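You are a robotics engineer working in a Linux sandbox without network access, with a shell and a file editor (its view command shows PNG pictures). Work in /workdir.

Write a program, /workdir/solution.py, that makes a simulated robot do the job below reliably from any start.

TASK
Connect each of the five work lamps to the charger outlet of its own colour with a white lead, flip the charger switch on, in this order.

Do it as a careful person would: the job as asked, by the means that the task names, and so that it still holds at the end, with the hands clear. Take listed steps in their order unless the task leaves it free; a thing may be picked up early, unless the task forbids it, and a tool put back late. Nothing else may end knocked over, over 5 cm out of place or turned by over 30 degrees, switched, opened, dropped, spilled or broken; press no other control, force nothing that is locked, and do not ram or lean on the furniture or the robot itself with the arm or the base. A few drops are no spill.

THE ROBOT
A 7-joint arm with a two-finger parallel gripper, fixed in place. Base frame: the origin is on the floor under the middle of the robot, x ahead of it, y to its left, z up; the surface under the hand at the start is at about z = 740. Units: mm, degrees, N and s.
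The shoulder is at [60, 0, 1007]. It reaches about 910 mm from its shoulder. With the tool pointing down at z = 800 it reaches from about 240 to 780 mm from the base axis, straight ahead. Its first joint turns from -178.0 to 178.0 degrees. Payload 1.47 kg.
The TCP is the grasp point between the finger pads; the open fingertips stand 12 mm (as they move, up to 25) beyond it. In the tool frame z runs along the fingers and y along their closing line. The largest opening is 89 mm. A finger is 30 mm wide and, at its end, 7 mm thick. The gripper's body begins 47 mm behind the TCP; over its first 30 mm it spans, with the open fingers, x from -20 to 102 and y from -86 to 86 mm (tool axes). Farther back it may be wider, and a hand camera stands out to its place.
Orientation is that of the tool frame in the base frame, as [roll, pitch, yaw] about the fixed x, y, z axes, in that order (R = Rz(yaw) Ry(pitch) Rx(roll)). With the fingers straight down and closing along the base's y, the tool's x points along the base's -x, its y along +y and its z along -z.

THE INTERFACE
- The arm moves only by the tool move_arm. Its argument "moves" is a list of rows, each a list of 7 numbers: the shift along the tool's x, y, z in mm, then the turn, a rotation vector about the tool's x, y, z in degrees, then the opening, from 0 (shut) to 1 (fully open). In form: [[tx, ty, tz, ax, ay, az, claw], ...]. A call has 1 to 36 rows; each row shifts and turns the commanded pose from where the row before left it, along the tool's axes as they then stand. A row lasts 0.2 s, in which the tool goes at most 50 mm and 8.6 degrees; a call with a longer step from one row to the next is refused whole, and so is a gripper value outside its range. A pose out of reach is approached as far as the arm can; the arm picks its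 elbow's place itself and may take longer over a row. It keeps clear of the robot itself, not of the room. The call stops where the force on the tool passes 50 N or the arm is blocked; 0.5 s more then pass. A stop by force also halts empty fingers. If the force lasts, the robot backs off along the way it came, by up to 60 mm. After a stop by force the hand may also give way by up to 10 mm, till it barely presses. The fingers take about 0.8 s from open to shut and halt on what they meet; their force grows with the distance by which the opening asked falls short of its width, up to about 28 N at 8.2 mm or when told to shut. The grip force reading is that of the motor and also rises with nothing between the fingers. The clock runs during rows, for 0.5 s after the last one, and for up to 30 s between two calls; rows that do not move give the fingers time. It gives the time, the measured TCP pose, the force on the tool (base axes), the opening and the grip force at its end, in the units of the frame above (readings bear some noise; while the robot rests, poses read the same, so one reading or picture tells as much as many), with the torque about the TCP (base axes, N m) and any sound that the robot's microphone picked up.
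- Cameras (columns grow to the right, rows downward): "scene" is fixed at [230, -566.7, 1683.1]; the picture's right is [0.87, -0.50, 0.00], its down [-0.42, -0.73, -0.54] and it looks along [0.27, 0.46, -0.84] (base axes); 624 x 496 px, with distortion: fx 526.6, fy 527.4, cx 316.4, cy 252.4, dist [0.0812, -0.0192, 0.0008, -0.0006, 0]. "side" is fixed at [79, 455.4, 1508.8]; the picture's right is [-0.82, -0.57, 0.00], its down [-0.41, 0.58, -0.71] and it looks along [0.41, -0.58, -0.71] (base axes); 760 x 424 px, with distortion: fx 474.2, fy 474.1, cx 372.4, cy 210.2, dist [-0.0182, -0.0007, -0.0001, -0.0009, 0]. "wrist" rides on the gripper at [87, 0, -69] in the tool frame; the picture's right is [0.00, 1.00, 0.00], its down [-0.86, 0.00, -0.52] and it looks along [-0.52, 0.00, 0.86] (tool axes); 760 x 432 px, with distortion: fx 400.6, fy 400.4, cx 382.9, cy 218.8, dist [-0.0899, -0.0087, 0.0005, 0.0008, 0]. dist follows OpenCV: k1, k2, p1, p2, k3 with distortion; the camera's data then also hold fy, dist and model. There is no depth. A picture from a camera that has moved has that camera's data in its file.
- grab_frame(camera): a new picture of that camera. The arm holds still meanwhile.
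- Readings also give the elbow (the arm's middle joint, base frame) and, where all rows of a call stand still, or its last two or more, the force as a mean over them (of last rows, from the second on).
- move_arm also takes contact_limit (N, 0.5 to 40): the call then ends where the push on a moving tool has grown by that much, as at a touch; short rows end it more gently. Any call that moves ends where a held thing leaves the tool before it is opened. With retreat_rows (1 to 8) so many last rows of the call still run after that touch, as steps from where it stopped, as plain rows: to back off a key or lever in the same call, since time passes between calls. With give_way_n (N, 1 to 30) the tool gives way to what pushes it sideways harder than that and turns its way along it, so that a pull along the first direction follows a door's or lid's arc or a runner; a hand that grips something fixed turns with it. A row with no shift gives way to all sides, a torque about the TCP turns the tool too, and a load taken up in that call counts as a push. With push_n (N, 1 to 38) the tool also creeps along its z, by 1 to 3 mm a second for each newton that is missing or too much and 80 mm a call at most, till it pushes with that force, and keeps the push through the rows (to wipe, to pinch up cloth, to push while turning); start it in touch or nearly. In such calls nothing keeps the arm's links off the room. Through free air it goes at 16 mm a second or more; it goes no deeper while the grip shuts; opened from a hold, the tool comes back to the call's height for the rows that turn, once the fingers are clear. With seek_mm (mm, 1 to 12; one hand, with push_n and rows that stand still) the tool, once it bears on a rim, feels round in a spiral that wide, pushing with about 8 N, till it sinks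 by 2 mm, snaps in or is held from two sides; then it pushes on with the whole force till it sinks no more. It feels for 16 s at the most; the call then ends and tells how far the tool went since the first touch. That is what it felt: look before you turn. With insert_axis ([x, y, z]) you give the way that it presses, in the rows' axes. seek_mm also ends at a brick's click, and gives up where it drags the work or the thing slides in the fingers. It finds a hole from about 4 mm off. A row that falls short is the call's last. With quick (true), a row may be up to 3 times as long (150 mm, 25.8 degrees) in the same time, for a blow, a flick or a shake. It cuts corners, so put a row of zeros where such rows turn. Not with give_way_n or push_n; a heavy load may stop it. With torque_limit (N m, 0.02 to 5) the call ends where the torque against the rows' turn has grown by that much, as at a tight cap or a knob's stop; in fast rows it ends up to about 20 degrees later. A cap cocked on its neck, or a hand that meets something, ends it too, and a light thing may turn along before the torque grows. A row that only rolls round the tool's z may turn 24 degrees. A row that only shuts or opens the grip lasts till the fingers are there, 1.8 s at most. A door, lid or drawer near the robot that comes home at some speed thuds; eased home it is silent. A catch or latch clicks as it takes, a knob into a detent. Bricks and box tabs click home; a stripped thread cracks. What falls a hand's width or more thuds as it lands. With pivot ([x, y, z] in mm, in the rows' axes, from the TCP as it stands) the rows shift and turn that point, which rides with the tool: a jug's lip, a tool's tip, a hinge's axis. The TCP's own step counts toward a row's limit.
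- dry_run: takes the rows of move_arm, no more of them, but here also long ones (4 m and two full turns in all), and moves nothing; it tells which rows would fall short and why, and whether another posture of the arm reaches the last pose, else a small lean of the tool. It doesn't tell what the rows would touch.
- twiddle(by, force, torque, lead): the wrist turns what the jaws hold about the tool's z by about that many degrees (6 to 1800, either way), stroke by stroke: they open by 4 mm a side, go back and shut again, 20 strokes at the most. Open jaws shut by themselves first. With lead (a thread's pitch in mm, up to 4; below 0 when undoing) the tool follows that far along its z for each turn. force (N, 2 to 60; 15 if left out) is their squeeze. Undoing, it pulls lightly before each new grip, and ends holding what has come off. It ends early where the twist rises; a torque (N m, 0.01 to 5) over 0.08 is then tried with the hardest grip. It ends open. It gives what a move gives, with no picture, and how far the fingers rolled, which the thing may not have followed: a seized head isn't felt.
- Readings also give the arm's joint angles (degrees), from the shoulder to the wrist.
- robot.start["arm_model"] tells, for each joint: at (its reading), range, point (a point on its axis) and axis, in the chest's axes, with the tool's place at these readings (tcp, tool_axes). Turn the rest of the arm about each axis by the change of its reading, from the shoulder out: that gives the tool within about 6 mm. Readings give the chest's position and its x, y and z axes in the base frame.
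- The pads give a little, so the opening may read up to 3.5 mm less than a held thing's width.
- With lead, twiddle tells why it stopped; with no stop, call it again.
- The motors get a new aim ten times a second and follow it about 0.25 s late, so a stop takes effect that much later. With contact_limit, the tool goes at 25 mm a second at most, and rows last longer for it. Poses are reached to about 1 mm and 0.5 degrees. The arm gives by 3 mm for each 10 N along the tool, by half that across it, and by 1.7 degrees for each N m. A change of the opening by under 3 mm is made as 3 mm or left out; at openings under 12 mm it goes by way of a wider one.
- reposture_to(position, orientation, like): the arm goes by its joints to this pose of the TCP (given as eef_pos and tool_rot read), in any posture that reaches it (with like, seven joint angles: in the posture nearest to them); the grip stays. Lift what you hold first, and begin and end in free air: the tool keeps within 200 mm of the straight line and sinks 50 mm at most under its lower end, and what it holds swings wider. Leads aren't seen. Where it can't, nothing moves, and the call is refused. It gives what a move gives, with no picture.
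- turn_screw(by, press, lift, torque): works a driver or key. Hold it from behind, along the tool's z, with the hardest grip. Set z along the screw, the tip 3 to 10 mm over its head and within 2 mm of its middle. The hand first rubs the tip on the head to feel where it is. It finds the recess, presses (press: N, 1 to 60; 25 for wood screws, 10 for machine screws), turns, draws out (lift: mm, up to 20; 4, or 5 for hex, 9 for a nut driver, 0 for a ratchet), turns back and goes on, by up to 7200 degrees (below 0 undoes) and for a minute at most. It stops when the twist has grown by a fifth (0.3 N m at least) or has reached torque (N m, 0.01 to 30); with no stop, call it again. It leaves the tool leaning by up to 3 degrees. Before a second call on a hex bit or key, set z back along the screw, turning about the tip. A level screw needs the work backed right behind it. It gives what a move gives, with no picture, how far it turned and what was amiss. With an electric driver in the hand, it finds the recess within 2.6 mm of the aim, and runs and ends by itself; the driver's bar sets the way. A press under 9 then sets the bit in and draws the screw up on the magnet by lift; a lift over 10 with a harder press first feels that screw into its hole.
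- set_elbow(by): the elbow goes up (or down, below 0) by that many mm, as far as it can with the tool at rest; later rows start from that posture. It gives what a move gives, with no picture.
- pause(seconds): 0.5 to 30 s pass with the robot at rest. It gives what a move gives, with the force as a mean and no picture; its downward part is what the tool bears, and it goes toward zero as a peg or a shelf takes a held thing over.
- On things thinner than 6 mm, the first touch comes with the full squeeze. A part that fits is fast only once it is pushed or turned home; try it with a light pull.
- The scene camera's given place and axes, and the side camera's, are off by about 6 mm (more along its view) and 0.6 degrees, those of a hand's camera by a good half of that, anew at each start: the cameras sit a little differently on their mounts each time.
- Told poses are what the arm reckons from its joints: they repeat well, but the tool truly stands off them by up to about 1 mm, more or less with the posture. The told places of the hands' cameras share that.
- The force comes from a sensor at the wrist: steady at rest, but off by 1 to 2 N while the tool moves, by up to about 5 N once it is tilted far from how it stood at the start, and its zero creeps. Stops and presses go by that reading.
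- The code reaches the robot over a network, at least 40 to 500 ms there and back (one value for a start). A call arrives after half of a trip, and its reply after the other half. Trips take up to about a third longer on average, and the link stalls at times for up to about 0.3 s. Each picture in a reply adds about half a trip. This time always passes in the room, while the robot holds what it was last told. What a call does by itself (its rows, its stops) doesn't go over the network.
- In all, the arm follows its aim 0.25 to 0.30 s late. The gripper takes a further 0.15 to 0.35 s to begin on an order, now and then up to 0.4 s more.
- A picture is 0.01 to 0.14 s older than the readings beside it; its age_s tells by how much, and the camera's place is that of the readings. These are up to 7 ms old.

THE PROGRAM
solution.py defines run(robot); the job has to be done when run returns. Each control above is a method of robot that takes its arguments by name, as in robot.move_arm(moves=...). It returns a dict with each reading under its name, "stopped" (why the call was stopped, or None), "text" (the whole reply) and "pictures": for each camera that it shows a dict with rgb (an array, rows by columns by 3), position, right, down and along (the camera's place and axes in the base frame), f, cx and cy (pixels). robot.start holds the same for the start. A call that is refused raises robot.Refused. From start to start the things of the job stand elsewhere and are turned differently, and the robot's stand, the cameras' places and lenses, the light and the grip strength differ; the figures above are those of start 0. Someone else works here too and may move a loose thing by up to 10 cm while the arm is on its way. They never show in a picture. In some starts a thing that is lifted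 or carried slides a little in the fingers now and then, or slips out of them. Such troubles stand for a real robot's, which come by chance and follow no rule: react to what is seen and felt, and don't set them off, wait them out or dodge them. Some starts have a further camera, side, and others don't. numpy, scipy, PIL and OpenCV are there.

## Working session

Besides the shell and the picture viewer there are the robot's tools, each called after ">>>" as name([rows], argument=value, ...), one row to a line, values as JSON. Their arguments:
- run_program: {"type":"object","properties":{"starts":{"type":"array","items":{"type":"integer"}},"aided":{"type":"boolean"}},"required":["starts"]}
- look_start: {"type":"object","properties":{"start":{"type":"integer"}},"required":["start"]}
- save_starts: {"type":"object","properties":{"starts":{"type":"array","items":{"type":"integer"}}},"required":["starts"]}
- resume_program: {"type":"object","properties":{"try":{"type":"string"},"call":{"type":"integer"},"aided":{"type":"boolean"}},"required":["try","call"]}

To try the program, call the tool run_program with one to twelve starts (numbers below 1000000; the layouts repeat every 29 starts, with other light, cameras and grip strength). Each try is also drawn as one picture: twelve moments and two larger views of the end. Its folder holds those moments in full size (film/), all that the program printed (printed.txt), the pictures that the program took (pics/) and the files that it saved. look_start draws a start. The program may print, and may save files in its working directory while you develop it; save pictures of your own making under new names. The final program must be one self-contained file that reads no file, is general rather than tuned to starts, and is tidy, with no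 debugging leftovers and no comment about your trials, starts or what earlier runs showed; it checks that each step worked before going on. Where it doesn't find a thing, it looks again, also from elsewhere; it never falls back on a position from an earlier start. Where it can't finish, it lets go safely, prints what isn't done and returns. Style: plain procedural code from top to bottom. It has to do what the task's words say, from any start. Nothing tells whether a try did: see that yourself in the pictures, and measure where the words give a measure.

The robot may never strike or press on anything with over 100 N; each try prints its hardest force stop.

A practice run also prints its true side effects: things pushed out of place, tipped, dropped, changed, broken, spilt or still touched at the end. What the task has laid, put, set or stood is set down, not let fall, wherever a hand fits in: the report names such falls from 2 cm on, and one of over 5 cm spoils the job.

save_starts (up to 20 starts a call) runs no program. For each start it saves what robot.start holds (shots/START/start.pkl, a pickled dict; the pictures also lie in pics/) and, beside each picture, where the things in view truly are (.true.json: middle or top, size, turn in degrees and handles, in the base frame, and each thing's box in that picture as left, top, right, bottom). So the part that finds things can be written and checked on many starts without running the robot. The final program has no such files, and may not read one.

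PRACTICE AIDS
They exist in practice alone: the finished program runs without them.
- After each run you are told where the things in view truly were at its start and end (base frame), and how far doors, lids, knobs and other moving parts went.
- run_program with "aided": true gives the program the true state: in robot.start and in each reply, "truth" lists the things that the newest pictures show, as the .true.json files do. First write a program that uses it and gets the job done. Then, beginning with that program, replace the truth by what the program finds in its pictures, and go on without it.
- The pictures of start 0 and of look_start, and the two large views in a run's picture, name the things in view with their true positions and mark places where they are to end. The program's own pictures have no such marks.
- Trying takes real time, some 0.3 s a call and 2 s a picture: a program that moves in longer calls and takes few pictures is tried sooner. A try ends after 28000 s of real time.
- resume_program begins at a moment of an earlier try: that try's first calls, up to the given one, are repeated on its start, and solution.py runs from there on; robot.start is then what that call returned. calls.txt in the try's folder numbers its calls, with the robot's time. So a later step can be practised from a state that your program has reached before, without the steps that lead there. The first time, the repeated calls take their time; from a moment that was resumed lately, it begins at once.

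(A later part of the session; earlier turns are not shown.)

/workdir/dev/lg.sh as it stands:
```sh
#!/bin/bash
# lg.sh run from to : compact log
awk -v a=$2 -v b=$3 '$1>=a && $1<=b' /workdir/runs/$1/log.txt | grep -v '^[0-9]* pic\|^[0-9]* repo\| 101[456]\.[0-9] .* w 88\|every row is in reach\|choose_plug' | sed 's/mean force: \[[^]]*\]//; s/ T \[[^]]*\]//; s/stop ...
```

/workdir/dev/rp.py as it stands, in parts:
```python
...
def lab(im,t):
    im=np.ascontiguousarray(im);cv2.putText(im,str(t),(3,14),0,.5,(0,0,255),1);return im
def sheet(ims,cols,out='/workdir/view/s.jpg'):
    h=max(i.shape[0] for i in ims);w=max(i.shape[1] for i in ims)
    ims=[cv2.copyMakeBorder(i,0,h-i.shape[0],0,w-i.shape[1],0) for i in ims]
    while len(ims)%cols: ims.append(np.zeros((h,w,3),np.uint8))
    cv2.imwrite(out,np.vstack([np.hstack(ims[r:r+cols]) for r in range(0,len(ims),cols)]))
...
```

>>> resume_program(try="016_start96", call=37)

```text
start 96: the program ran to its end; ended at 93 s after 22 calls; force stops 0; side effects: ch lead1 b is still touched; picture: runs/017_start96/film.png
truly, at the start (base frame, mm): charging lead middle [404.0, 123.0, 742.0]; charging plug middle [368.0, 0.0, 746.0], turned -112.0 degrees; charging plug middle [412.0, -5.0, 746.0], turned -84.0 degrees; charging lead middle [552.0, 191.0, 742.0]; charging plug middle [527.0, 65.0, 746.0], turned -107.0 degrees; charging plug middle [571.0, 63.0, 746.0], turned -79.0 degrees; charging lead middle [504.0, -155.0, 742.0]; charging plug middle [446.0, -37.0, 746.0], turned 103.0 degrees; charging plug middle [489.0, -33.0, 746.0], turned -143.0 degrees; charging lead middle [401.0, -346.0, 742.0]; charging plug middle [437.0, -222.0, 746.0], turned -108.0 degrees; charging plug middle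 [477.0, -242.0, 746.0], turned -126.0 degrees; charging lead middle [587.0, -503.0, 742.0]; charging plug middle [570.0, -375.0, 746.0], turned -84.0 degrees; charging plug middle [614.0, -377.0, 746.0], turned -103.0 degrees; charger switch middle [739.0, -176.0, 818.0], slid to 0.0 (shut 0.0, open 14.0)
truly, at the end (base frame, mm): charging lead middle [404.0, 123.0, 742.0]; charging plug middle [368.0, 0.0, 746.0], turned -112.0 degrees; charging plug middle [412.0, -5.0, 746.0], turned -84.0 degrees; charging lead middle [544.0, 231.0, 749.0]; charging plug middle [527.0, 68.0, 746.0], turned 77.0 degrees; charging plug middle [662.0, 231.0, 776.0], turned 7.0 degrees; charging lead middle [504.0, -155.0, 742.0]; charging plug middle [446.0, -37.0, 746.0], turned 103.0 degrees; charging plug middle [489.0, -33.0, 746.0], turned -143.0 degrees; charging lead middle [401.0, -346.0, 742.0]; charging plug middle [437.0, -222.0, 746.0], turned -108.0 degrees; charging plug middle [477.0, -242.0, 746.0], turned -126.0 degrees; charging lead middle [587.0, -503.0, 742.0]; charging plug middle [570.0, -375.0, 746.0], turned -84.0 degrees; charging plug middle [614.0, -377.0, 746.0], turned -103.0 degrees; charger switch middle [739.0, -176.0, 818.0], slid to 0.0 (shut 0.0, open 14.0)
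truly, parts that move: charger switch slides from 0 (shut) to 14 (open) mm: 0 at the start, 0 to 0 on the way, 0 at the end
[643.1, 231.7, 796.3] [179.9, -0.2, -179.7]
0 [646.4, 231.2, 796.2] [179.9, -0.2, -179.7] [-0.1, 0.2, -0.5] [-0.04, -0.01, 0.0] 12.1 28.2 []
1 [647.5, 231.1, 796.8] [180.0, -0.1, -179.8] [-0.6, -0.7, 0.5] [-0.09, -0.06, -0.03] 12.1 28.5 []
2 [648.0, 231.1, 796.8] [180.0, -0.2, -179.8] [-2.1, -1.0, 0.2] [-0.1, -0.03, -0.03] 12.1 27.7 []
3 [648.7, 231.0, 796.6] [180.0, -0.3, -179.8] [-2.9, -1.2, 0.6] [-0.1, 0.0, -0.04] 12.1 27.8 []
4 [649.2, 231.3, 796.5] [180.0, -0.3, -179.8] [-5.2, -2.3, 2.4] [-0.1, -0.02, -0.06] 12.1 28.2 []
5 [650.1, 231.5, 796.6] [180.0, -0.3, -179.7] [-7.0, -1.9, 3.0] [-0.07, 0.0, -0.05] 12.1 27.3 []
6 [650.9, 231.7, 796.7] [-180.0, -0.5, -179.7] [-7.2, -2.2, 2.3] [-0.03, 0.05, -0.05] 12.1 28.0 []
7 [651.0, 231.8, 796.7] [-180.0, -0.5, -179.8] [-9.7, -3.1, 4.5] [-0.07, 0.05, -0.08] 12.1 27.3 []
8 [651.6, 232.0, 797.0] [-179.9, -0.3, -179.8] [-9.9, -2.8, 4.1] [-0.11, 0.03, -0.08] 12.1 28.1 []
9 [651.8, 231.9, 797.0] [180.0, -0.4, -179.8] [-11.9, -2.5, 5.2] [-0.12, 0.03, -0.07] 12.1 27.5 []
10 [652.3, 231.9, 796.8] [-179.9, -0.6, -179.8] [-13.9, -3.3, 5.6] [-0.11, 0.05, -0.09] 12.1 27.7 []
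11 [652.4, 231.9, 796.9] [-179.9, -0.6, -179.8] [-14.6, -3.6, 6.0] [-0.1, 0.05, -0.09] 12.1 27.3 []
12 [652.8, 231.9, 796.9] [-179.8, -0.7, -179.8] [-16.2, -4.4, 6.4] [-0.1, 0.1, -0.11] 12.1 28.0 []
13 [653.2, 231.9, 796.8] [-179.8, -0.8, -179.9] [-18.6, -5.0, 7.3] [-0.16, 0.14, -0.13] 12.1 28.0 []
14 [653.3, 231.9, 796.8] [-179.8, -0.9, -179.9] [-19.8, -5.3, 7.8] [-0.18, 0.14, -0.14] 12.1 27.9 []
15 [654.0, 231.8, 796.8] [-179.8, -0.9, -179.8] [-21.0, -5.3, 8.5] [-0.16, 0.16, -0.14] 12.1 28.0 []
16 [654.1, 231.8, 796.9] [-179.8, -1.0, -179.8] [-22.1, -5.5, 9.1] [-0.16, 0.2, -0.14] 12.1 28.3 []
17 [657.4, 231.8, 796.8] [-179.9, -0.7, -179.8] [-16.8, -4.0, 7.0] [-0.2, 0.06, -0.1] 12.1 27.8 ['heard: snap']
```

```bash
cd /workdir; f(){ grep -A3 "^$(( $2 - 3 )) *find_hole\|^$(( $2 - 3 )) pic" runs/$1/log.txt >/dev/null; awk -v a=$(( $2 - 3 )) -v b=$(( $2 + 1 )) '$1>=a && $1<=b' runs/$1/log.txt | grep -v "pic\|plug_in" | sed 's/  */ /g; s/j3.*e [0-9]* //; s/; the commanded.*//; s/mean force: \[[^]]*\]//' | cut -c1-260; echo; }; f 016_start104 244; f 016_start106 101; f 016_start106 453; f 016_start92 121; f 016_start92 216; grep -h "'contact_limit': 22" runs/016*/log.txt runs/014*/log.txt | grep -v start13 | sed 's/.*move \([0-9]*\).* e [0-9]* /\1 /; s/stops so far[^|]*|//' | sort | uniq -c | sort -rn | cut -c1-150
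```

```text
241 find_hole [. <674.6 102.1 h0.2>] -> <672.3 101.0 h0.2 s0.80>
241 measure_held_plug -> [[-29.1 0. 20.6] 0.0]
242 move 3 t494 [641.1 101.4 796.7 180.1 -0.1 0.1] F [0.2, -0.1, -0.4] T [0.01, 0.03, 0.0] w 12.2 
243 move 8 {'contact_limit': 22} t496 [653.1 100.7 796.8 180.1 0.3 0. ] F [-0.8, -0.4, 1.0] T [0.0, 0.0, -0.02] w 12.2 stopped in row 7: limit
244 move 5 {'push_n': 30} t513 [653.7 98.7 801.3 180.3 0.9 -4.1] F [-7.6, 1.4, -2.7] T [0.04, 0.23, 0.03] w 12.2  | the tool went since the first touch: [0.5, -2.0, 4.3]
245 move 4 t515 [628. 97.1 803. 180. 0.2 -3.8] F [1.0, 0.4, -3.8] T [0.01, 0.14, 0.02] w 12.2 
245 push_home [[blue lamp] [-29.1 0. 20.6] 180.2 -0.0] -> False

98 find_hole [. <675.8 231.8 h0.1>] -> <672.6 230.3 h0.1 s0.92>
98 measure_held_plug -> [[-28.7 0. 20.9] 0.0]
99 move 3 t199 [641.8 229.7 796.5 179.8 0.1 -0.1] F [-0.5, -0.1, 0.0] T [0.0, -0.06, 0.0] w 12.0 
100 move 8 {'contact_limit': 22} t201 [654. 230.4 796.8 179.9 0.6 0.3] F [-1.6, -1.0, -0.1] T [0.02, -0.02, -0.01] w 12.0 stopped in row 7: limit
101 move 5 {'push_n': 30} t214 [660.4 229.7 798.2 180. 6.6 -1.4] F [-2.3, -0.9, -0.5] T [0.02, -0.06, -0.02] w 12.0  | the tool went since the first touch: [6.2, -0.8, 1.2] | heard: snap | stopped in row 5: it sank and bears again, or is held from two sides
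101 push_home [[yellow lamp] [-28.7 0. 20.9] 180.1 -0.0] -> True
102 move 2 t216 [660.5 229.8 798.3 180. 6.6 -1.4] F [-0.8, -0.1, 0.0] T [0.02, -0.12, -0.01] w 22.1 

450 find_hole [. <675.8 -377.0 h0.1>] -> <672.5 -379.7 h0.1 s0.82>
450 measure_held_plug -> [[-29.2 0. 19.9] 0.0]
451 move 3 t1003 [ 641.2 -379.8 795.9 -180. -0.1 -0.2] F [-0.1, 0.5, 0.2] T [-0.07, 0.0, -0.01] w 12.0 
452 move 8 {'contact_limit': 22} t1005 [ 652.6 -379.3 796.2 -179.8 0.3 -0.3] F [0.5, 1.4, 1.7] T [0.0, -0.06, 0.02] w 12.0 stopped in row 6: limit
453 move 5 {'push_n': 30} t1017 [ 655.9 -381.3 797.4 -178.9 2.7 -1.7] F [-14.6, 4.6, 2.2] T [0.04, 0.18, 0.09] w 12.0  | out of reach, approached as far as the arm can: row 5 (row 5: the arm is stretched; short by 0.0 mm and 0.0 degrees) | the tool went since 
453 push_home [[orange lamp] [-29. -0. 20.] -179.9 0.0] -> True
454 move 2 t1019 [ 655.8 -381.4 797.3 -178.9 2.7 -1.7] F [-0.3, 0.4, 0.2] T [-0.08, -0.05, -0.01] w 22.1 

118 find_hole [. <675.7 -247.5 h0.1>] -> <673.0 -248.5 h0.1 s0.91>
118 measure_held_plug -> [[-28.8 0. 20.5] 0.0]
119 move 3 t229 [ 641.6 -248.9 796.4 -179.9 -0.1 -0. ] F [0.0, -0.6, -0.5] T [0.1, 0.01, 0.0] w 12.0 
120 move 8 {'contact_limit': 22} t231 [ 655.8 -248.5 796.1 -179.9 0.9 -0.3] F [2.6, -0.1, -1.1] T [0.07, 0.0, -0.01] w 12.0 stopped in row 8: limit
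121 move 5 {'push_n': 30} t246 [ 660.9 -250. 797.4 -180.5 5.8 -3.8] F [-1.9, -0.1, 0.3] T [0.1, 0.05, 0.01] w 12.0  | the tool went since the first touch: [4.3, -0.6, 1.3] | heard: snap | stopped in row 5: it sank and bears again, or is held from two sides
121 push_home [[purple lamp] [-28.8 -0. 20.5] -179.9 0.0] -> True
122 move 2 t247 [ 661. -249.8 796.7 -180.5 5.8 -3.8] F [0.0, -0.6, -0.2] T [0.11, 0.01, -0.01] w 22.1 

213 find_hole [. <674.1 280.9 h0.1>] -> <671.8 281.6 h0.1 s0.89>
213 measure_held_plug -> [[-29. 0. 20.2] 0.0]
214 move 3 t435 [640.5 281.5 795.6 180.2 -0.1 -0.3] F [0.1, -0.5, -0.3] T [0.1, 0.03, 0.01] w 12.0 
215 move 8 {'contact_limit': 22} t437 [653.9 280.9 796.6 180.1 0.3 0.1] F [3.1, -0.1, -1.1] T [0.08, 0.01, 0.0] w 12.0 stopped in row 7: limit
216 move 5 {'push_n': 30} t441 [659. 281.9 797.6 180. 5.8 1.3] F [-1.6, -1.1, 0.4] T [0.1, 0.04, -0.02] w 12.0  | the tool went since the first touch: [3.6, 0.2, 1.1] | heard: snap | stopped in row 5: it sank and bears again, or is held from two sides
216 push_home [[yellow lamp] [-29. 0. 20.2] 180.1 -0.0] -> True
217 move 2 t442 [659. 282. 797.6 180. 5.8 1.3] F [0.2, -0.5, -0.2] T [0.1, 0.03, -0.02] w 22.1 

    114 8 heard: snap | stopped in row 8: limit
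     21 8 heard: snap | stopped in row 7: limit
     21 7 heard: snap | stopped in row 7: limit
     14 8 stopped in row 5: limit
      8 9 heard: snap | stopped in row 8: limit
      6 7 stopped in row 4: limit
      4 9 heard: snap | stopped in row 9: limit
      4 8 stopped in row 7: limit
      3 8 stopped in row 4: limit
      3 8 heard: snap |  stopped in row 8: limit
      2 8 heard: snap |  stopped in row 7: limit
      2 7 heard: snap
      1 9 heard: snap | stopped in row 7: limit
      1 8 stopped in row 8: limit
      1 8 stopped in row 6: limit
      1 7 heard: snap | stopped in row 6: limit
      1 10 heard: snap | stopped in row 10: limit
```

```bash
cd /workdir; bash dev/lg.sh 016_start99 193 207 190; grep "find_leads\|plug_is_free\|find_hold\|take ->\|plug_in\|draw_out\|lamp_in_place\|can_reach\|find_again" runs/016_start99/log.txt | awk '$1>350' | sed 's/  */ /g' | cut -c1-170; cat > dev/t.py <<'E'
from rp import *
run='/workdir/runs/016_start99'
fs=sorted(glob.glob(run+'/map_*.png'))
ims=[lab(cv2.resize(cv2.imread(f)[:400,400:],None,fx=.75,fy=.75,interpolation=cv2.INTER_AREA),f[-7:-4]) for f in fs if int(f[-7:-4]) in (164,193,220,363) or 375<int(f[-7:-4])<540]
sheet(ims,4)
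E
cd dev; python t.py
```

```text
196 find_leads -> [L([<543.8 -340.2 h-34.5 s0.87>] ('orange', 'lamp') c3 t226) L([<645.8 120.8 h-105.0 s0.96> <603.8 131.8 h-105.0 s0.95>] None c3 t180) L([<470.8 87.3 h-99.0 s0.95> <427.3 9
198 find_again [. <543.8 -340.2 h-34.5 s0.87>] -> <543.8 -340.2 h-34.5 s0.86>
198 plug_is_free False
198 find_again [. <543.8 -340.2 h-34.5 s0.87>] -> <543.8 -340.2 h-34.5 s0.86>
200 move 4 t392 [ 560.3 -351.4 830.8 -34.6 0. 0.2] F [0.0, 0.1, 0.0] w 30.0 j3 0 j7 -1 e 1216 
201 move 2 t394 [ 559.8 -351.3 811.2 -34.6 0. 0.2] F [-0.1, -0.2, -0.2] w 21.8 j3 0 j7 -1 e 1210 
202 move 3 {'contact_limit': 4} t396 [ 560.4 -351.8 766.3 -34.6 0. 0.2] F [-0.1, -0.2, 0.0] w 21.8 j3 0 j7 -1 e 1192 
203 move 2 t398 [ 560.4 -351.8 766.4 -34.6 0.1 0.2] F [-0.4, 0.0, 0.0] w 12.5 j3 0 j7 -1 e 1192 
203 take -> 12.5
204 move 16 {'contact_limit': 7} t411 [ 495.1 -353.1 812.9 -0.1 0. 0.1] F [0.0, 0.1, 0.1] w 12.5 j3 4 j7 -37 e 1241 
205 move 3 {'contact_limit': 4} t414 [ 496.4 -352.8 768.9 -0.1 0. 0.1] F [1.3, 0.4, 3.0] w 12.5 j3 3 j7 -37 e 1224 
206 move 2 t415 [ 494.8 -353. 766.4 -0.1 0. 0.1] F [0.3, -0.2, 0.4] w 21.8 j3 3 j7 -37 e 1224 
207 move 7 {'contact_limit': 6} t424 [ 497.5 -352.8 954.7 -0.1 0.1 0. ] F [0.1, 0.1, 0.0] w 21.8 j3 3 j7 -38 e 1269 
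207 lay_down [<543.8 -340.2 h-34.5 s0.87> 0.0] -> None
207 plug_in [<543.8 -340.2 h-34.5 s0.87> [orange outlet]] -> False
363 find_leads -> []
379 find_leads -> []
381 find_hold -> [<505.8 -374.3 h157.8> 43.0]
390 draw_out [<472.6 -347.5 h136.5 s0.64>] -> None
429 find_leads -> [L([<524.8 -379.1 h-3.0 s0.68>] ('orange', 'lamp') c30 t276)]
431 find_again [. <524.8 -379.1 h-3.0 s0.68>] -> <523.8 -380.1 h1.5 s0.62>
431 plug_is_free False
431 find_again [. <524.8 -379.1 h-3.0 s0.68>] -> <523.8 -380.1 h1.5 s0.62>
440 plug_in [<524.8 -379.1 h-3.0 s0.68> [orange outlet]] -> False
453 find_leads -> []
469 find_leads -> []
469 find_hold -> [None None]
469 draw_out [<581.6 586.2 h7.5 s0.37>] -> None
507 find_leads -> []
509 find_hold -> [<584.9 -265.2 h141.7> 63.0]
521 draw_out [<552.6 -283.6 h-90.0 s0.62>] -> None
538 find_leads -> []
538 find_hold -> [None None]
538 draw_out [<668.3 662.5 h-172.5 s0.45>] -> None
554 find_leads -> []
554 find_hold -> [None None]
554 draw_out [<666.6 588.4 h-177.0 s0.45>] -> None
```

View /workdir/view/s.jpg

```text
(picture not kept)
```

```bash
cd /workdir && wc -l dev/p*.py && cat dev/p1_head.py dev/p5_motion.py
```

```text
   51 dev/p1_head.py
  163 dev/p2_camera.py
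  185 dev/p3_rack.py
  211 dev/p4_leads.py
  151 dev/p5_motion.py
  524 dev/p6_job.py
 1285 total
"""Connect each work lamp to the charger outlet of its colour, then switch the charger on.

Everything is found with the wrist camera. Lengths are in mm, angles in degrees, forces in N.
"""
import functools
import itertools
from types import SimpleNamespace

import cv2
import numpy as np
from scipy import ndimage
from scipy.optimize import least_squares, linear_sum_assignment
from scipy.spatial import ConvexHull
from scipy.spatial.transform import Rotation

TABLE = 740.0
SHOULDER = np.array([60.0, 0.0])
SAFE_HEIGHT = TABLE + 215.0
CARRY_HEIGHT = TABLE + 73.0
MOST_SETBACKS = 24

# The hand, in the tool frame.
FULL_OPENING = 89.0
FINGERTIP = 25.0
CAMERA_AT = np.array([86.7, 0.0, -69.8])
CAMERA_AXES = np.array([[0.0, 1.0, 0.0], [-0.856, 0.0, -0.517], [-0.517, 0.0, 0.856]])
CAMERA_TILT = 31.1

# A lead. Places on a plug count from its middle towards its tip.
CABLE_LENGTH = 427.0
CABLE_STEP = 5.0
CABLE_OPENING = 15.0
PLUG_OPENING = 22.0
PLUG_HEIGHT = 6.0
PLUG_TIP = 23.0
PLUG_SEATED = 13.0
GRIP_BACK = 6.0

# The rack. Places count from the middle of the charger's front: into it, and to the left.
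SOCKET_HEIGHT = 36.0
CHARGER_HEIGHT = 68.0
OUTLETS = (-88.0, -44.0, 0.0, 44.0, 88.0)
SLOTS = (-265.0, -185.0, 185.0, 265.0, 345.0)
SWITCH = (64.0, -62.0)
PILOT_LIGHT = (66.0, -107.0)

# A lamp, from the middle of its front: base, upright and handle as (x, y, z) ranges.
LAMP_PARTS = (((0, 90), (-32, 32), (0, 53)), ((62, 86), (-32, 32), (53, 131)), ((70, 78), (-26, 26), (131, 153)))
HUES = {"red": 5.0, "orange": 27.0, "yellow": 49.0, "blue": 215.0, "purple": 268.0}


# ---------------------------------------------------------------- moving the arm
# A pose is [x, y, z, yaw, tilt, lean]. With no tilt or lean the fingers point down and the camera stands out
# towards the bearing yaw. Tilt swings the fingers towards the camera's side, lean along their closing line.
# Yaw isn't wrapped, so that it also tells which way round the wrist is wound.

def tool_axes(pose):
    yaw, tilt, lean = pose[3:]
    return Rotation.from_euler("ZXY", [yaw, lean, -tilt], degrees=True).as_matrix() @ np.diag([1.0, -1.0, -1.0])


def pose_with(point, in_tool, yaw, tilt=0.0, lean=0.0):
    """The pose that brings a point of the tool frame to a base-frame point."""
    pose = np.array([0, 0, 0, yaw, tilt, lean], float)
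    pose[:3] = point - tool_axes(pose) @ in_tool
    return pose


def raised(pose, by):
    return pose + (0, 0, by, 0, 0, 0)


def present_pose(bot):
    position = np.array(bot.reply["eef_pos"], float)
    axes = Rotation.from_euler("xyz", bot.reply["tool_rot"], degrees=True).as_matrix()
    yaw, lean, tilt = Rotation.from_matrix(axes @ np.diag([1.0, -1.0, -1.0])).as_euler("ZXY", degrees=True)
    wound = bearing(position[:2] - SHOULDER) - bot.reply["joint angles"][6]
    return np.r_[position, wound + wrap(yaw - wound), -tilt, lean]


def path_through(poses, step=45.0, turn=8.0):
    path = [poses[0]]
    for start, end in zip(poses, poses[1:]):
        change = end - start
        count = int(max(np.linalg.norm(change[:3]) / step, np.linalg.norm(change[3:]) / turn)) + 1
        path.extend(np.linspace(start, end, count + 1)[1:])
    return path


def rows_along(path, opening):
    rows = []
    for start, end in zip(path, path[1:]):
        back = tool_axes(start).T
        turn = Rotation.from_matrix(back @ tool_axes(end)).as_rotvec(degrees=True)
        rows.append([float(value) for value in (*(back @ (end[:3] - start[:3])), *turn, opening / FULL_OPENING)])
    return rows


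def keep_reply(bot, reply, aim):
    """Note a reply and the commanded pose; True if the call ran to its end.

    Rows count from the commanded pose. It differs from the measured one only under load.
    """
    bot.reply = reply
    here = present_pose(bot)
    whole = not reply["stopped"] and "out of reach" not in reply["text"]
    astray = (np.abs(here - aim) > (2, 2, 2, 1, 1, 1)).any() and np.linalg.norm(reply["force"]) < 2
    bot.aim = aim if whole and not astray else here
    return whole


def move(bot, *poses, opening=None, step=45.0, **options):
    """Go through the poses in straight lines; True if the last one was reached."""
    if opening is not None:
        bot.opening = opening
    path = path_through([bot.aim, *poses, poses[-1]], step)
    for first in range(0, len(path) - 1, 36):
        part = path[first:first + 37]
        if not keep_reply(bot, bot.robot.move_arm(moves=rows_along(part, bot.opening), **options), part[-1]):
            return False
    return True


def set_opening(bot, opening):
    """Open or shut the fingers where they are; gives the opening that they reached."""
    move(bot, bot.aim, opening=opening)
    return bot.reply["width"]


def can_reach(bot, *poses):
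    """Whether the arm can follow straight lines through the poses from where it is."""
    rows = rows_along(path_through([bot.aim, *poses], 150.0, 30.0), bot.opening)
    return "would fall short" not in bot.robot.dry_run(moves=rows[:36])["text"]


def hand_is_clear(bot, poses, opening):
    """Whether the hand stays off the charger, the lamps and the seated plugs along straight lines through the poses."""
    fingers = [(16, opening / 2 + wide, depth) for wide, depth in ((7, 24), (12, 6), (17, -12), (24, -24), (33, -33))]
    layers = [((-thick, thick), wide, depth) for thick, wide, depth in fingers] + [((-20, 104), 58, -47), ((-40, 104), 58, -77)]
    hand = np.vstack([corners((np.linspace(*span, 12), np.linspace(-wide, wide, 12), (depth,))) for span, wide, depth in layers])
    points = np.vstack([pose[:3] + hand @ tool_axes(pose).T for pose in path_through(list(poses), 15.0, 15.0)])
    points = points[points[:, 2] < TABLE + 160]
    knob = ((SWITCH[0] - 8, SWITCH[0] + 8), (SWITCH[1] - 22, SWITCH[1] + 8), (0, 88))
    things = [(bot.charger, (((0, 105), (-122, 122), (0, CHARGER_HEIGHT)), knob))]
    things += [(lamp, LAMP_PARTS) for lamp in bot.lamps.values()]
    things += [(socket_place(bot, socket), (((-36, 0), (-6, 6), (0, SOCKET_HEIGHT + 6)),)) for socket in bot.plugged]
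    for thing, parts in things:
        local = np.c_[np.transpose(offsets(thing, points)), points[:, 2] - TABLE]
        for part in np.array(parts, float):
            if ((local > part[:, 0] - 3) & (local < part[:, 1] + 3)).all(axis=1).any():
                return False
    return True


def rise(bot):
    """Go straight up till the hand is over everything on the table."""
    for _ in range(3):
        if bot.aim[2] < SAFE_HEIGHT - 25:
            move(bot, raised(bot.aim, SAFE_HEIGHT - bot.aim[2]))


def overwind(pose):
    """By how much a pose would turn the wrist's last joint past its end, were the elbow upright."""
    return max(abs(bearing(pose[:2] - SHOULDER) - pose[3]) - 175, 0.0)


def wrist_can(pose):
    """Whether swinging the elbow makes up for a pose's overwind; the farther out, the less it can."""
    return overwind(pose) <= min((830 - np.linalg.norm(pose[:2] - SHOULDER)) / 8, 42)


def take_posture(bot, pose):
    """Go by the joints to a pose high over the table, as far as the wrist turns with the elbow upright."""
    rise(bot)
    azimuth = bearing(pose[:2] - SHOULDER)
    pose = np.r_[pose[:3], np.clip(pose[3], azimuth - 170, azimuth + 170), pose[4:]]
    like = [azimuth, 10.0, 0.0, 110.0, 0.0, 70.0, azimuth - pose[3]]
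    orientation = Rotation.from_matrix(tool_axes(pose)).as_euler("xyz", degrees=True)
    try:
        reply = bot.robot.reposture_to(position=pose[:3].tolist(), orientation=orientation.tolist(), like=like)
    except bot.robot.Refused:
        move(bot, pose)
        return
    keep_reply(bot, reply, pose)
    bot.aim = bot.aim + (0, 0, 0, 360 * round((present_pose(bot)[3] - bot.aim[3]) / 360), 0, 0)


def look_down(bot, places, height=380.0):
    """Views straight down from over each of the places, beginning at the nearer end of the list."""
    poses = [pose_with(np.r_[place[:2], TABLE + height], CAMERA_AT, 0.0, CAMERA_TILT) for place in places]
    if np.linalg.norm(poses[-1][:2] - bot.aim[:2]) < np.linalg.norm(poses[0][:2] - bot.aim[:2]):
        poses.reverse()
    take_posture(bot, poses[0])
    if bot.opening < FULL_OPENING:
        set_opening(bot, FULL_OPENING)
    views = [look(bot)]
    for pose in poses[1:]:
        move(bot, pose)
        views.append(look(bot))
    return views
```

```bash
cd /workdir && sed -n 1,420p dev/p6_job.py
```

```text
# ---------------------------------------------------------------- handling plugs

def survey(bot, wider=False):
    """Views of the table before the rack, in two rows."""
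    lefts = np.array((-400.0, -110.0, 180.0, 470.0) if wider else (-230.0, 40.0, 310.0))
    places = np.vstack([beside(bot.charger, -110.0, lefts), beside(bot.charger, -280.0, lefts[::-1])])
    if offsets(bot.charger, bot.aim)[1] > 40:
        places = np.roll(places[::-1], len(lefts), axis=0)
    return look_down(bot, places, 430.0 if wider else 380.0)


def map_round(views, point):
    return table_map(views, *np.transpose([point - 80, point + 80]))


def look_over(bot, point):
    """The map round a point from straight over it, where hanging cables too show at their true places."""
    return map_round(look_down(bot, [point], 310.0), point)


def plug_grip(plug, yaw, ahead=-GRIP_BACK):
    """The pose that takes a lying plug, with the fingertips just over the table."""
    return np.r_[beside(plug, ahead, 0, FINGERTIP + 1.5), yaw, 0.0, 0.0]


def within_reach(grip):
    return 230 < np.linalg.norm(grip[:2] - SHOULDER) < 712 and wrist_can(grip)


def cable_grips(bot, hold):
    """The poses in which the hand can take a cable that lies at a place."""
    grips = [np.r_[beside(hold, 0, 0, FINGERTIP + 0.6), wrap(hold.heading + side), 0.0, 0.0] for side in (0, 180)]
    grips = [grip for grip in grips if within_reach(grip) and hand_is_clear(bot, [grip], PLUG_OPENING)]
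    return sorted(grips, key=lambda grip: abs(grip[3]))


def hover(bot, grip):
    """Go over a grip, near enough for a close look."""
    take_posture(bot, raised(grip, SAFE_HEIGHT - grip[2]))
    return move(bot, raised(grip, 65), opening=30.0)


def take(bot, grip, opening):
    """Come down to a grip from over it and shut the fingers; gives their opening, or 0 if they landed on something."""
    for height in (45, 16):
        move(bot, raised(grip, height), opening=opening)
        move(bot, grip, contact_limit=4)
        if present_pose(bot)[2] < grip[2] + 1.5:
            return set_opening(bot, 0.0)
    return 0.0


def holds_plug(bot):
    return bot.opening == 0 and bot.reply["width"] > 8


def let_go(bot, opening=PLUG_OPENING, **options):
    """Open the fingers a little and draw them off, up to the safe height; True if nothing held them back."""
    set_opening(bot, opening)
    axes = tool_axes(bot.aim)
    back, clear = (bot.aim + np.r_[axes @ (3, 0, depth), 0, 0, 0] for depth in (-6, -40))
    return move(bot, back, clear, raised(clear, SAFE_HEIGHT - clear[2]), **options)


def set_down(bot, height):
    """Lower what the hand holds where it is and let go; if a cable clings to the fingers, slacken it and open wider."""
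    if bot.opening == 0 and bot.reply["width"] > 0.8:
        move(bot, np.r_[bot.aim[:2], height, bot.aim[3:]], contact_limit=4)
    for opening in (PLUG_OPENING, 40.0, 60.0):
        if let_go(bot, opening, contact_limit=6):
            return
        move(bot, np.r_[bot.aim[:2] + 25 * unit(bearing(bot.reply["force"])), CARRY_HEIGHT, bot.aim[3:]], contact_limit=6)


def clutter(bot, plug, length):
    """The table's map without a plug and the first length of its cable; what wasn't seen counts as taken."""
    others = np.float32(bot.plan.white + ~bot.plan.seen)
    own = np.vstack([beside(plug, PLUG_TIP)[:2], plug.cable[:int(length / CABLE_STEP)]]) - bot.plan.origin
    return cv2.polylines(others, [np.int32(own[:, ::-1])], False, 0, 16)


def remoteness(bot, plug, points, trail=0.0):
    """How badly points lie for the arm, and for a lead that is held so far from its plug and may be fast at its other end."""
    ahead, left = offsets(bot.charger, points)
    costs = np.maximum(np.abs(np.linalg.norm(points - SHOULDER, axis=1) - 490) - 190, 0) / 5
    costs += np.maximum(ahead + 115, 0) / 25 + np.maximum(np.abs(left - 40) - 370, 0) / 10
    if plug.anchor is not None:
        costs += np.maximum(np.linalg.norm(points - plug.anchor, axis=1) + trail + 50 - CABLE_LENGTH, 0) / 10
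    return costs


def free_places(bot, plug, hold, trail):
    """Where to draw a hold on a lead so that its plug, trailing by so much, comes to lie free; the best first."""
    others = clutter(bot, plug, trail + 40)
    pulls = grid((-250, 250), (-250, 250), 20.0).reshape(-1, 2)
    ends, lengths = hold.at + pulls, np.linalg.norm(pulls, axis=1)
    span = np.linalg.norm(plug.at - ends, axis=1) + 1e-6
    rests = ends + (plug.at - ends) * np.minimum(trail / span, 1)[:, None]
    costs = (0.25 * map_values(bot.plan, others, np.linspace(hold.at + 0 * pulls, ends, 150)).mean(axis=0) + 1 / 150) * lengths
    costs += 30 * map_values(bot.plan, ndimage.uniform_filter(others, 70), rests) + np.maximum(trail + 90 - span, 0) / 10
    costs += (1 + pulls @ unit(hold.heading) / lengths) ** 2
    costs += remoteness(bot, plug, ends, trail) + remoteness(bot, plug, rests)
    return ends[np.argsort(costs)[:60]]


def find_hold(bot, plug, plan, seen_from):
    """The free stretch of a plug's cable nearest to it, with its distance along the lead and the grips on it."""
    for index in range(4, min(len(plug.cable) - 3, 58), 2):
        place = placed(plug.cable[index], bearing(plug.cable[index - 3] - plug.cable[index + 3]))
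        if not cable_grips(bot, place):
            continue
        if plan is None or np.linalg.norm(place.at - seen_from) > 50:
            seen_from = plug.cable[min(index + 6, len(plug.cable) - 1)]
            plan = look_over(bot, seen_from)
        hold = free_cable(plan, place)
        if hold and cable_grips(bot, hold):
            return hold, PLUG_TIP + CABLE_STEP * index
    return None, None


def draw_out(bot, plug, plan=None):
    """Draw a plug that the fingers can't get at to a free spot, by its cable.

    The hand stays low, so that the plug slides out from under other cables, but not near the rack, where those hang.
    """
    hold, trail = find_hold(bot, plug, plan, plug.at)
    if hold is None:
        return
    for end, grip in itertools.product(free_places(bot, plug, hold, trail), cable_grips(bot, hold)):
        azimuth = bearing(end - SHOULDER)
        yaw = np.clip(grip[3] + np.clip(wrap(bearing(plug.at - end) - hold.heading), -60, 60), azimuth - 170, azimuth + 170)
        lift = 14 if offsets(bot.charger, [hold.at, end])[0].max() < -135 else 44
        way = [raised(grip, lift), np.r_[end, grip[2] + lift, yaw, 0.0, 0.0]]
        if hand_is_clear(bot, way, CABLE_OPENING):
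            if hover(bot, grip) and take(bot, grip, CABLE_OPENING) > 0.8 and not move(bot, *way, contact_limit=4, step=15.0):
                back = way[0] - bot.aim
                move(bot, bot.aim + back * 35 / max(np.linalg.norm(back[:3]), 35))
            set_down(bot, grip[2] + 3)
            return


def carry_way(bot, start, end):
    """Poses from one place to another at carrying height, backing off from the rack where the turning hand needs it."""
    start, end = (np.r_[pose[:2], CARRY_HEIGHT, pose[3:]] for pose in (start, end))
    for room in (0.0, 70.0, 100.0, 130.0):
        way = [start]
        for pose in (start, end):
            excess = max(offsets(bot.charger, pose)[0] + room, 0.0)
            way.append(pose - np.r_[excess * unit(bot.charger.heading), 0, 0, 0, 0])
        if hand_is_clear(bot, way + [end], 12.0):
            break
    return way + [end]


def lay_down(bot, plug, yaw):
    """Carry the held plug to a free spot and let go; it gets there from behind, so as to stay pointing at the rack."""
    if holds_plug(bot):
        spots = beside(bot.charger, *grid((-240, -120), (-300, 380), 20.0).reshape(-1, 2).T)[:, :2]
        behind = spots - 90 * unit(bot.charger.heading)
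        costs = 30 * map_values(bot.plan, ndimage.uniform_filter(clutter(bot, plug, 120), 70), spots)
        best = np.argmin(costs + remoteness(bot, plug, behind) + np.linalg.norm(spots - bot.aim[:2], axis=1) / 150)
        first, last = (np.r_[places[best], CARRY_HEIGHT, yaw, 0.0, 0.0] for places in (behind, spots))
        move(bot, *carry_way(bot, bot.aim, first), last, contact_limit=7, step=25.0)
    set_down(bot, TABLE + FINGERTIP + 1.5)


def lay_better(bot, plug, plan=None):
    """Move a plug that can't go to its socket from where it lies: by a free part of itself if it has one, else by its cable.

    The camera stands out on the side of its tip, which lets the wrist turn it towards the rack from any heading.
    """
    plan = plan or look_over(bot, plug.at)
    found = find_again(bot, plan, plug)
    for ahead in (0, 10, -10, 20, -20) if found else ():
        azimuth = bearing(found.at - SHOULDER)
        grip = plug_grip(found, azimuth + wrap(found.heading - azimuth), ahead)
        if room_beside(plan, found, (ahead - 18, ahead + 18)) and within_reach(grip) and hand_is_clear(bot, [grip], PLUG_OPENING):
            if hover(bot, grip) and 9.5 < take(bot, grip, PLUG_OPENING) < 18:
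                lay_down(bot, plug, bot.charger.heading)
                return
            let_go(bot)
            plan = None
            break
    draw_out(bot, plug, plan)


# ---------------------------------------------------------------- the rack and its lamps

def locate_charger(bot):
    """Sweep the table for the charger; the first pictures also serve to calibrate the camera."""
    for reach in (700.0, 540.0, 820.0):
        views = look_down(bot, [(reach, left) for left in (-300.0, -70.0, 160.0)])
        if not bot.camera_error.any():
            calibrate_camera(bot, views, bot.reply["width"])
            views = [read_picture(bot, view.picture) for view in views]
        bot.charger = find_charger(views)
        if bot.charger:
            return True
    return False


def locate_lamps(bot):
    """Find all lamps that stand on the table: from over the rack, then from before and behind it."""
    bot.lamps = {}
    for ahead in (45.0, -130.0, 150.0):
        views = look_down(bot, beside(bot.charger, ahead, (-235.0, 30.0, 280.0)))
        for colour in HUES:
            lamp = bot.lamps.get(colour) or find_lamp(views, bot.charger, colour)
            if lamp:
                bot.lamps[colour] = lamp
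        if len(bot.lamps) == len(HUES):
            return


def lamp_grip(lamp):
    """The pose that holds a lamp by the top of its upright, with the fingers slanting to reach far."""
    return pose_with(beside(lamp, 75, 0, 117), (0, 0, 20), lamp.heading, 35.0)


def lower_into_slot(bot, slot):
    """Lower the held lamp till it stands on the table in the slot, stepping off the guides and the rail."""
    ahead, left = -4.0, slot
    for _ in range(7):
        pose = lamp_grip(placed(beside(bot.charger, ahead, left), bot.charger.heading))
        move(bot, np.r_[pose[:2], bot.aim[2], pose[3:]])
        if bot.reply["width"] < 55:
            return False
        free = np.array(bot.reply["ft_torque"])
        move(bot, raised(pose, -4), contact_limit=10)
        above = present_pose(bot)[2] - pose[2]
        if above < 5:
            return True
        if above > 25:
            ahead -= 9
        else:
            left -= 2.0 * np.sign((bot.reply["ft_torque"] - free)[:2] @ unit(bot.charger.heading))
        move(bot, raised(bot.aim, 5))
    return False


def return_lamp(bot, colour, slot):
    """Stand a lamp in a slot, where the rail backs it while its plug is pushed in."""
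    lamp = find_lamp(look_down(bot, beside(bot.lamps[colour], 35, (-70.0, 70.0)), 340.0), bot.charger, colour)
    if lamp is None:
        return
    grip = lamp_grip(lamp)
    ahead, height = (112, 70) if offsets(bot.charger, lamp.at)[0] > 20 else (-130, 46)
    way = [grip] + [lamp_grip(placed(beside(bot.charger, depth, slot), bot.charger.heading)) for depth in (ahead, -4)]
    way = [raised(pose, height) for pose in way]
    move(bot, raised(grip, 90), opening=77.0)
    if move(bot, raised(grip, 45)) and move(bot, grip, contact_limit=8) and set_opening(bot, 0.0) > 55:
        if move(bot, *way, step=20.0) and not lower_into_slot(bot, slot) and bot.reply["width"] > 55:
            move(bot, *way[::-1], step=20.0)
        if bot.aim[2] > grip[2] + 8 and bot.reply["width"] > 55:
            move(bot, raised(bot.aim, grip[2] - 4 - bot.aim[2]), contact_limit=10)
    set_opening(bot, 76.0)
    rise(bot)


def clear_slot(bot, slot):
    """Move away the plugs that lie where a lamp is to stand, or too close before that place."""
    for _ in range(3):
        find_leads(bot, survey(bot))
        places = [offsets(bot.charger, plug.at) for plug in bot.plugs]
        near = [plug for plug, (ahead, left) in zip(bot.plugs, places) if ahead > -24 and abs(left - slot) < 55 and plug.score > 0.6]
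        if not near:
            return
        lay_better(bot, near[0])


def arrange_lamps(bot):
    """Find the lamps, and put those that stand outside the rack's slots into free ones near their outlets."""
    for _ in range(6):
        locate_lamps(bot)
        slots = {colour: slot_of(bot.charger, lamp) for colour, lamp in bot.lamps.items()}
        astray = [colour for colour, slot in slots.items() if slot is None]
        free = [slot for slot in SLOTS if slot not in slots.values()]
        if not astray:
            return
        rows, columns = linear_sum_assignment([[(slot - bot.charger.outlets[colour]) ** 2 for slot in free] for colour in astray])
        for row, column in zip(rows, columns):
            clear_slot(bot, free[column])
            return_lamp(bot, astray[row], free[column])


# ---------------------------------------------------------------- plugging in

def socket_poses(socket):
    """The hand's rough poses at a socket: with the wrist wound either way round, as far as it can be there."""
    poses = [np.r_[beside(socket, -20), socket.heading + side] for side in (180, -180)]
    return [pose for pose in poses if overwind(pose) < 21 and wrist_can(pose)]


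def wrist_plans(bot, plug, socket):
    """The ways (effort, yaw at the plug, yaw at the socket) in which the wrist can take a plug to a socket."""
    plans = []
    if hand_is_clear(bot, [plug_grip(plug, plug.heading + 180)], PLUG_OPENING):
        for end, extra in itertools.product(socket_poses(socket), (-360, 0, 360)):
            turn = wrap(socket.heading - plug.heading) + extra
            grip = plug_grip(plug, end[3] - turn)
            if abs(turn) < 215 and within_reach(grip):
                plans.append((abs(turn) + overwind(grip) + 2 * overwind(end), grip[3], end[3]))
    return sorted(plans)


def cover(plugs, line):
    """About how many of the plugs a cable along a line would cover."""
    return np.exp(-(distance_to([plug.at for plug in plugs], line) / 35) ** 2).sum()


def connected_course(sockets):
    """Roughly where a connected lead lies: straight out from both sockets, then in a V."""
    middle = placed((sockets[0].at + sockets[1].at) / 2, sockets[0].heading)
    depth = 75 + np.sqrt(max((CABLE_LENGTH / 2 - 40) ** 2 - np.sum((sockets[0].at - middle.at) ** 2), 0))
    return [*beside(sockets[0], (0, -75)), beside(middle, -depth), *beside(sockets[1], (-75, 0))]


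def best_start(bot, lead, colour, leads):
    """How a lead is best begun for a colour: its plug and socket, the effort, and the harm to each of the leads."""
    ways = []
    for (first, second), kind in itertools.product(((0, 1), (1, 0)), ("lamp", "outlet")):
        plugs = lead.plugs[first], lead.plugs[second]
        sockets = socket_place(bot, (colour, kind)), socket_place(bot, other_end((colour, kind)))
        trips = [[beside(plug, 0), *beside(socket, (-75, 0))] for plug, socket in zip(plugs, sockets)]
        turns = [wrap(socket.heading - plug.heading) for plug, socket in zip(plugs, sockets)]
        lengths = [np.linalg.norm(plug.at - socket.at) for plug, socket in zip(plugs, sockets)]
        covered = [not plug_is_free(bot.plan, plug) for plug in plugs]
        awkward = [not wrist_plans(bot, plug, socket) for plug, socket in zip(plugs, sockets)]
        turning = lead.turning * (second - first) + turns[1] - turns[0]
        looped = abs(turning + 180 * np.sign(offsets(sockets[0], sockets[1].at)[1])) > 180
        effort = ((1.3 * lengths[0] + lengths[1]) / 500) ** 2 + 0.8 * looped + 0.3 * bot.setbacks.count((colour, kind))
        effort += 1.2 * (covered[0] or awkward[0]) + 0.4 * covered[1] + 0.8 * awkward[1] + cover(plugs[1:], trips[0])
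        effort += 0.5 * (len(socket_poses(sockets[1])) < 2)
        harms = [cover(other.plugs, connected_course(sockets)) + 0.5 * sum(cover(other.plugs, trip) for trip in trips) for other in leads]
        ways.append(SimpleNamespace(plug=plugs[0], socket=(colour, kind), effort=effort, harms=harms))
    return min(ways, key=lambda way: way.effort)


def choose_plug(bot, leads):
    """The loose plug to move next and its socket.

    A begun lead comes first. Else leads get their colours and their order so that cables stay off loose plugs.
    """
    for lead in leads:
        if lead.socket:
            return lead.plugs[0], other_end(lead.socket)
    colours = [colour for colour in bot.lamps if (colour, "lamp") not in bot.plugged and (colour, "outlet") not in bot.plugged]
    starts = [[best_start(bot, lead, colour, leads) for colour in colours] for lead in leads]
    count = min(len(leads), len(colours))
    if not count:
        return None, None

    def cost(scheme):
        order = scheme[0]
        return sum(starts[lead][colour].effort + sum(starts[lead][colour].harms[later] for later in order[index + 1:])
                   for index, (lead, colour) in enumerate(zip(*scheme)))

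    schemes = itertools.product(itertools.permutations(range(len(leads)), count), itertools.permutations(range(len(colours)), count))
    order, chosen = min(schemes, key=cost)
    start = starts[order[0]][chosen[0]]
    return start.plug, start.socket


def plug_pose(socket, gap, tip, yaw, lean, tilt=0.0):
    """The pose that holds a plug before a socket, with this gap between its tip and the face."""
    return pose_with(beside(socket, -gap, 0, SOCKET_HEIGHT), tip, yaw, tilt, lean)


def push_home(bot, name, tip, yaw, lean):
    """From before a socket, aim at its hole and push the held plug in; True if it snapped home."""
    socket = socket_place(bot, name)
    for gap, side in ((17, 0), (28, 0), (20, 5), (20, -5)):
        guess = placed(beside(socket, 0, side), socket.heading)
        if not move(bot, plug_pose(guess, gap, tip, yaw, lean), contact_limit=7) or not holds_plug(bot):
            return False
        view = look(bot)
        tint = chroma(view, bot.charger, name[0])
        hole = find_hole(view, tint, guess)
        if hole:
            break
    tries = bot.setbacks.count(name)
    if not hole and not tries:
        return False
    hole = hole or socket
    tip, pitch = (tip, 0.0) if tries % 3 == 2 else measure_held_plug(view, tint, present_pose(bot), tip)
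    tilt = -min(pitch, 30)
    backed = placed(beside(hole, -offsets(bot.charger, hole.at)[0]), hole.heading)
    move(bot, plug_pose(hole, 8, tip, yaw, lean, tilt), plug_pose(hole, 2, tip, yaw, lean, tilt), step=10.0)
    move(bot, plug_pose(backed, -22, tip, yaw, lean, tilt), contact_limit=22, step=4.0)
    if "snap" not in bot.reply["text"] and holds_plug(bot):
        bot.reply = bot.robot.move_arm(moves=[[0] * 7] * 5, push_n=30, seek_mm=5, insert_axis=plug_axis(pitch).tolist())
        bot.aim = present_pose(bot)
    if "snap" in bot.reply["text"]:
        return True
    move(bot, bot.aim - np.r_[30 * unit(hole.heading), 0, 0, 0, 0], step=10.0)
    return False


def plug_in(bot, plug, name):
    """Take a plug to the named socket; True if it went home. If not, it's left lying better for a new grip."""
    socket = socket_place(bot, name)
    plan = look_over(bot, plug.at)
    found = find_again(bot, plan, plug)
    if found is None and bot.setbacks[-1:] != [name]:
        return False
    plans = wrist_plans(bot, found, socket) if found and plug_is_free(plan, found) else []
    if not plans:
        lay_better(bot, plug, plan)
        return False

    _, yaw, final = plans[0]
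    close = hover(bot, plug_grip(found, yaw)) and find_again(bot, map_round([look(bot)], found.at), found)
    if not close:
        if bot.setbacks[-1:] == [name]:
            lay_better(bot, plug)
        return False
    grip = plug_grip(close, yaw + wrap(close.heading - found.heading))
    tip = np.array([-GRIP_BACK - PLUG_TIP, 0.0, grip[2] - TABLE - PLUG_HEIGHT])
    for lean in -np.sign(socket.at[1]) * np.array([0.0, 8.0, 15.0, 22.0, 28.0]):
        before, beyond = (plug_pose(socket, gap, tip, final, lean) for gap in (50, -24))
```

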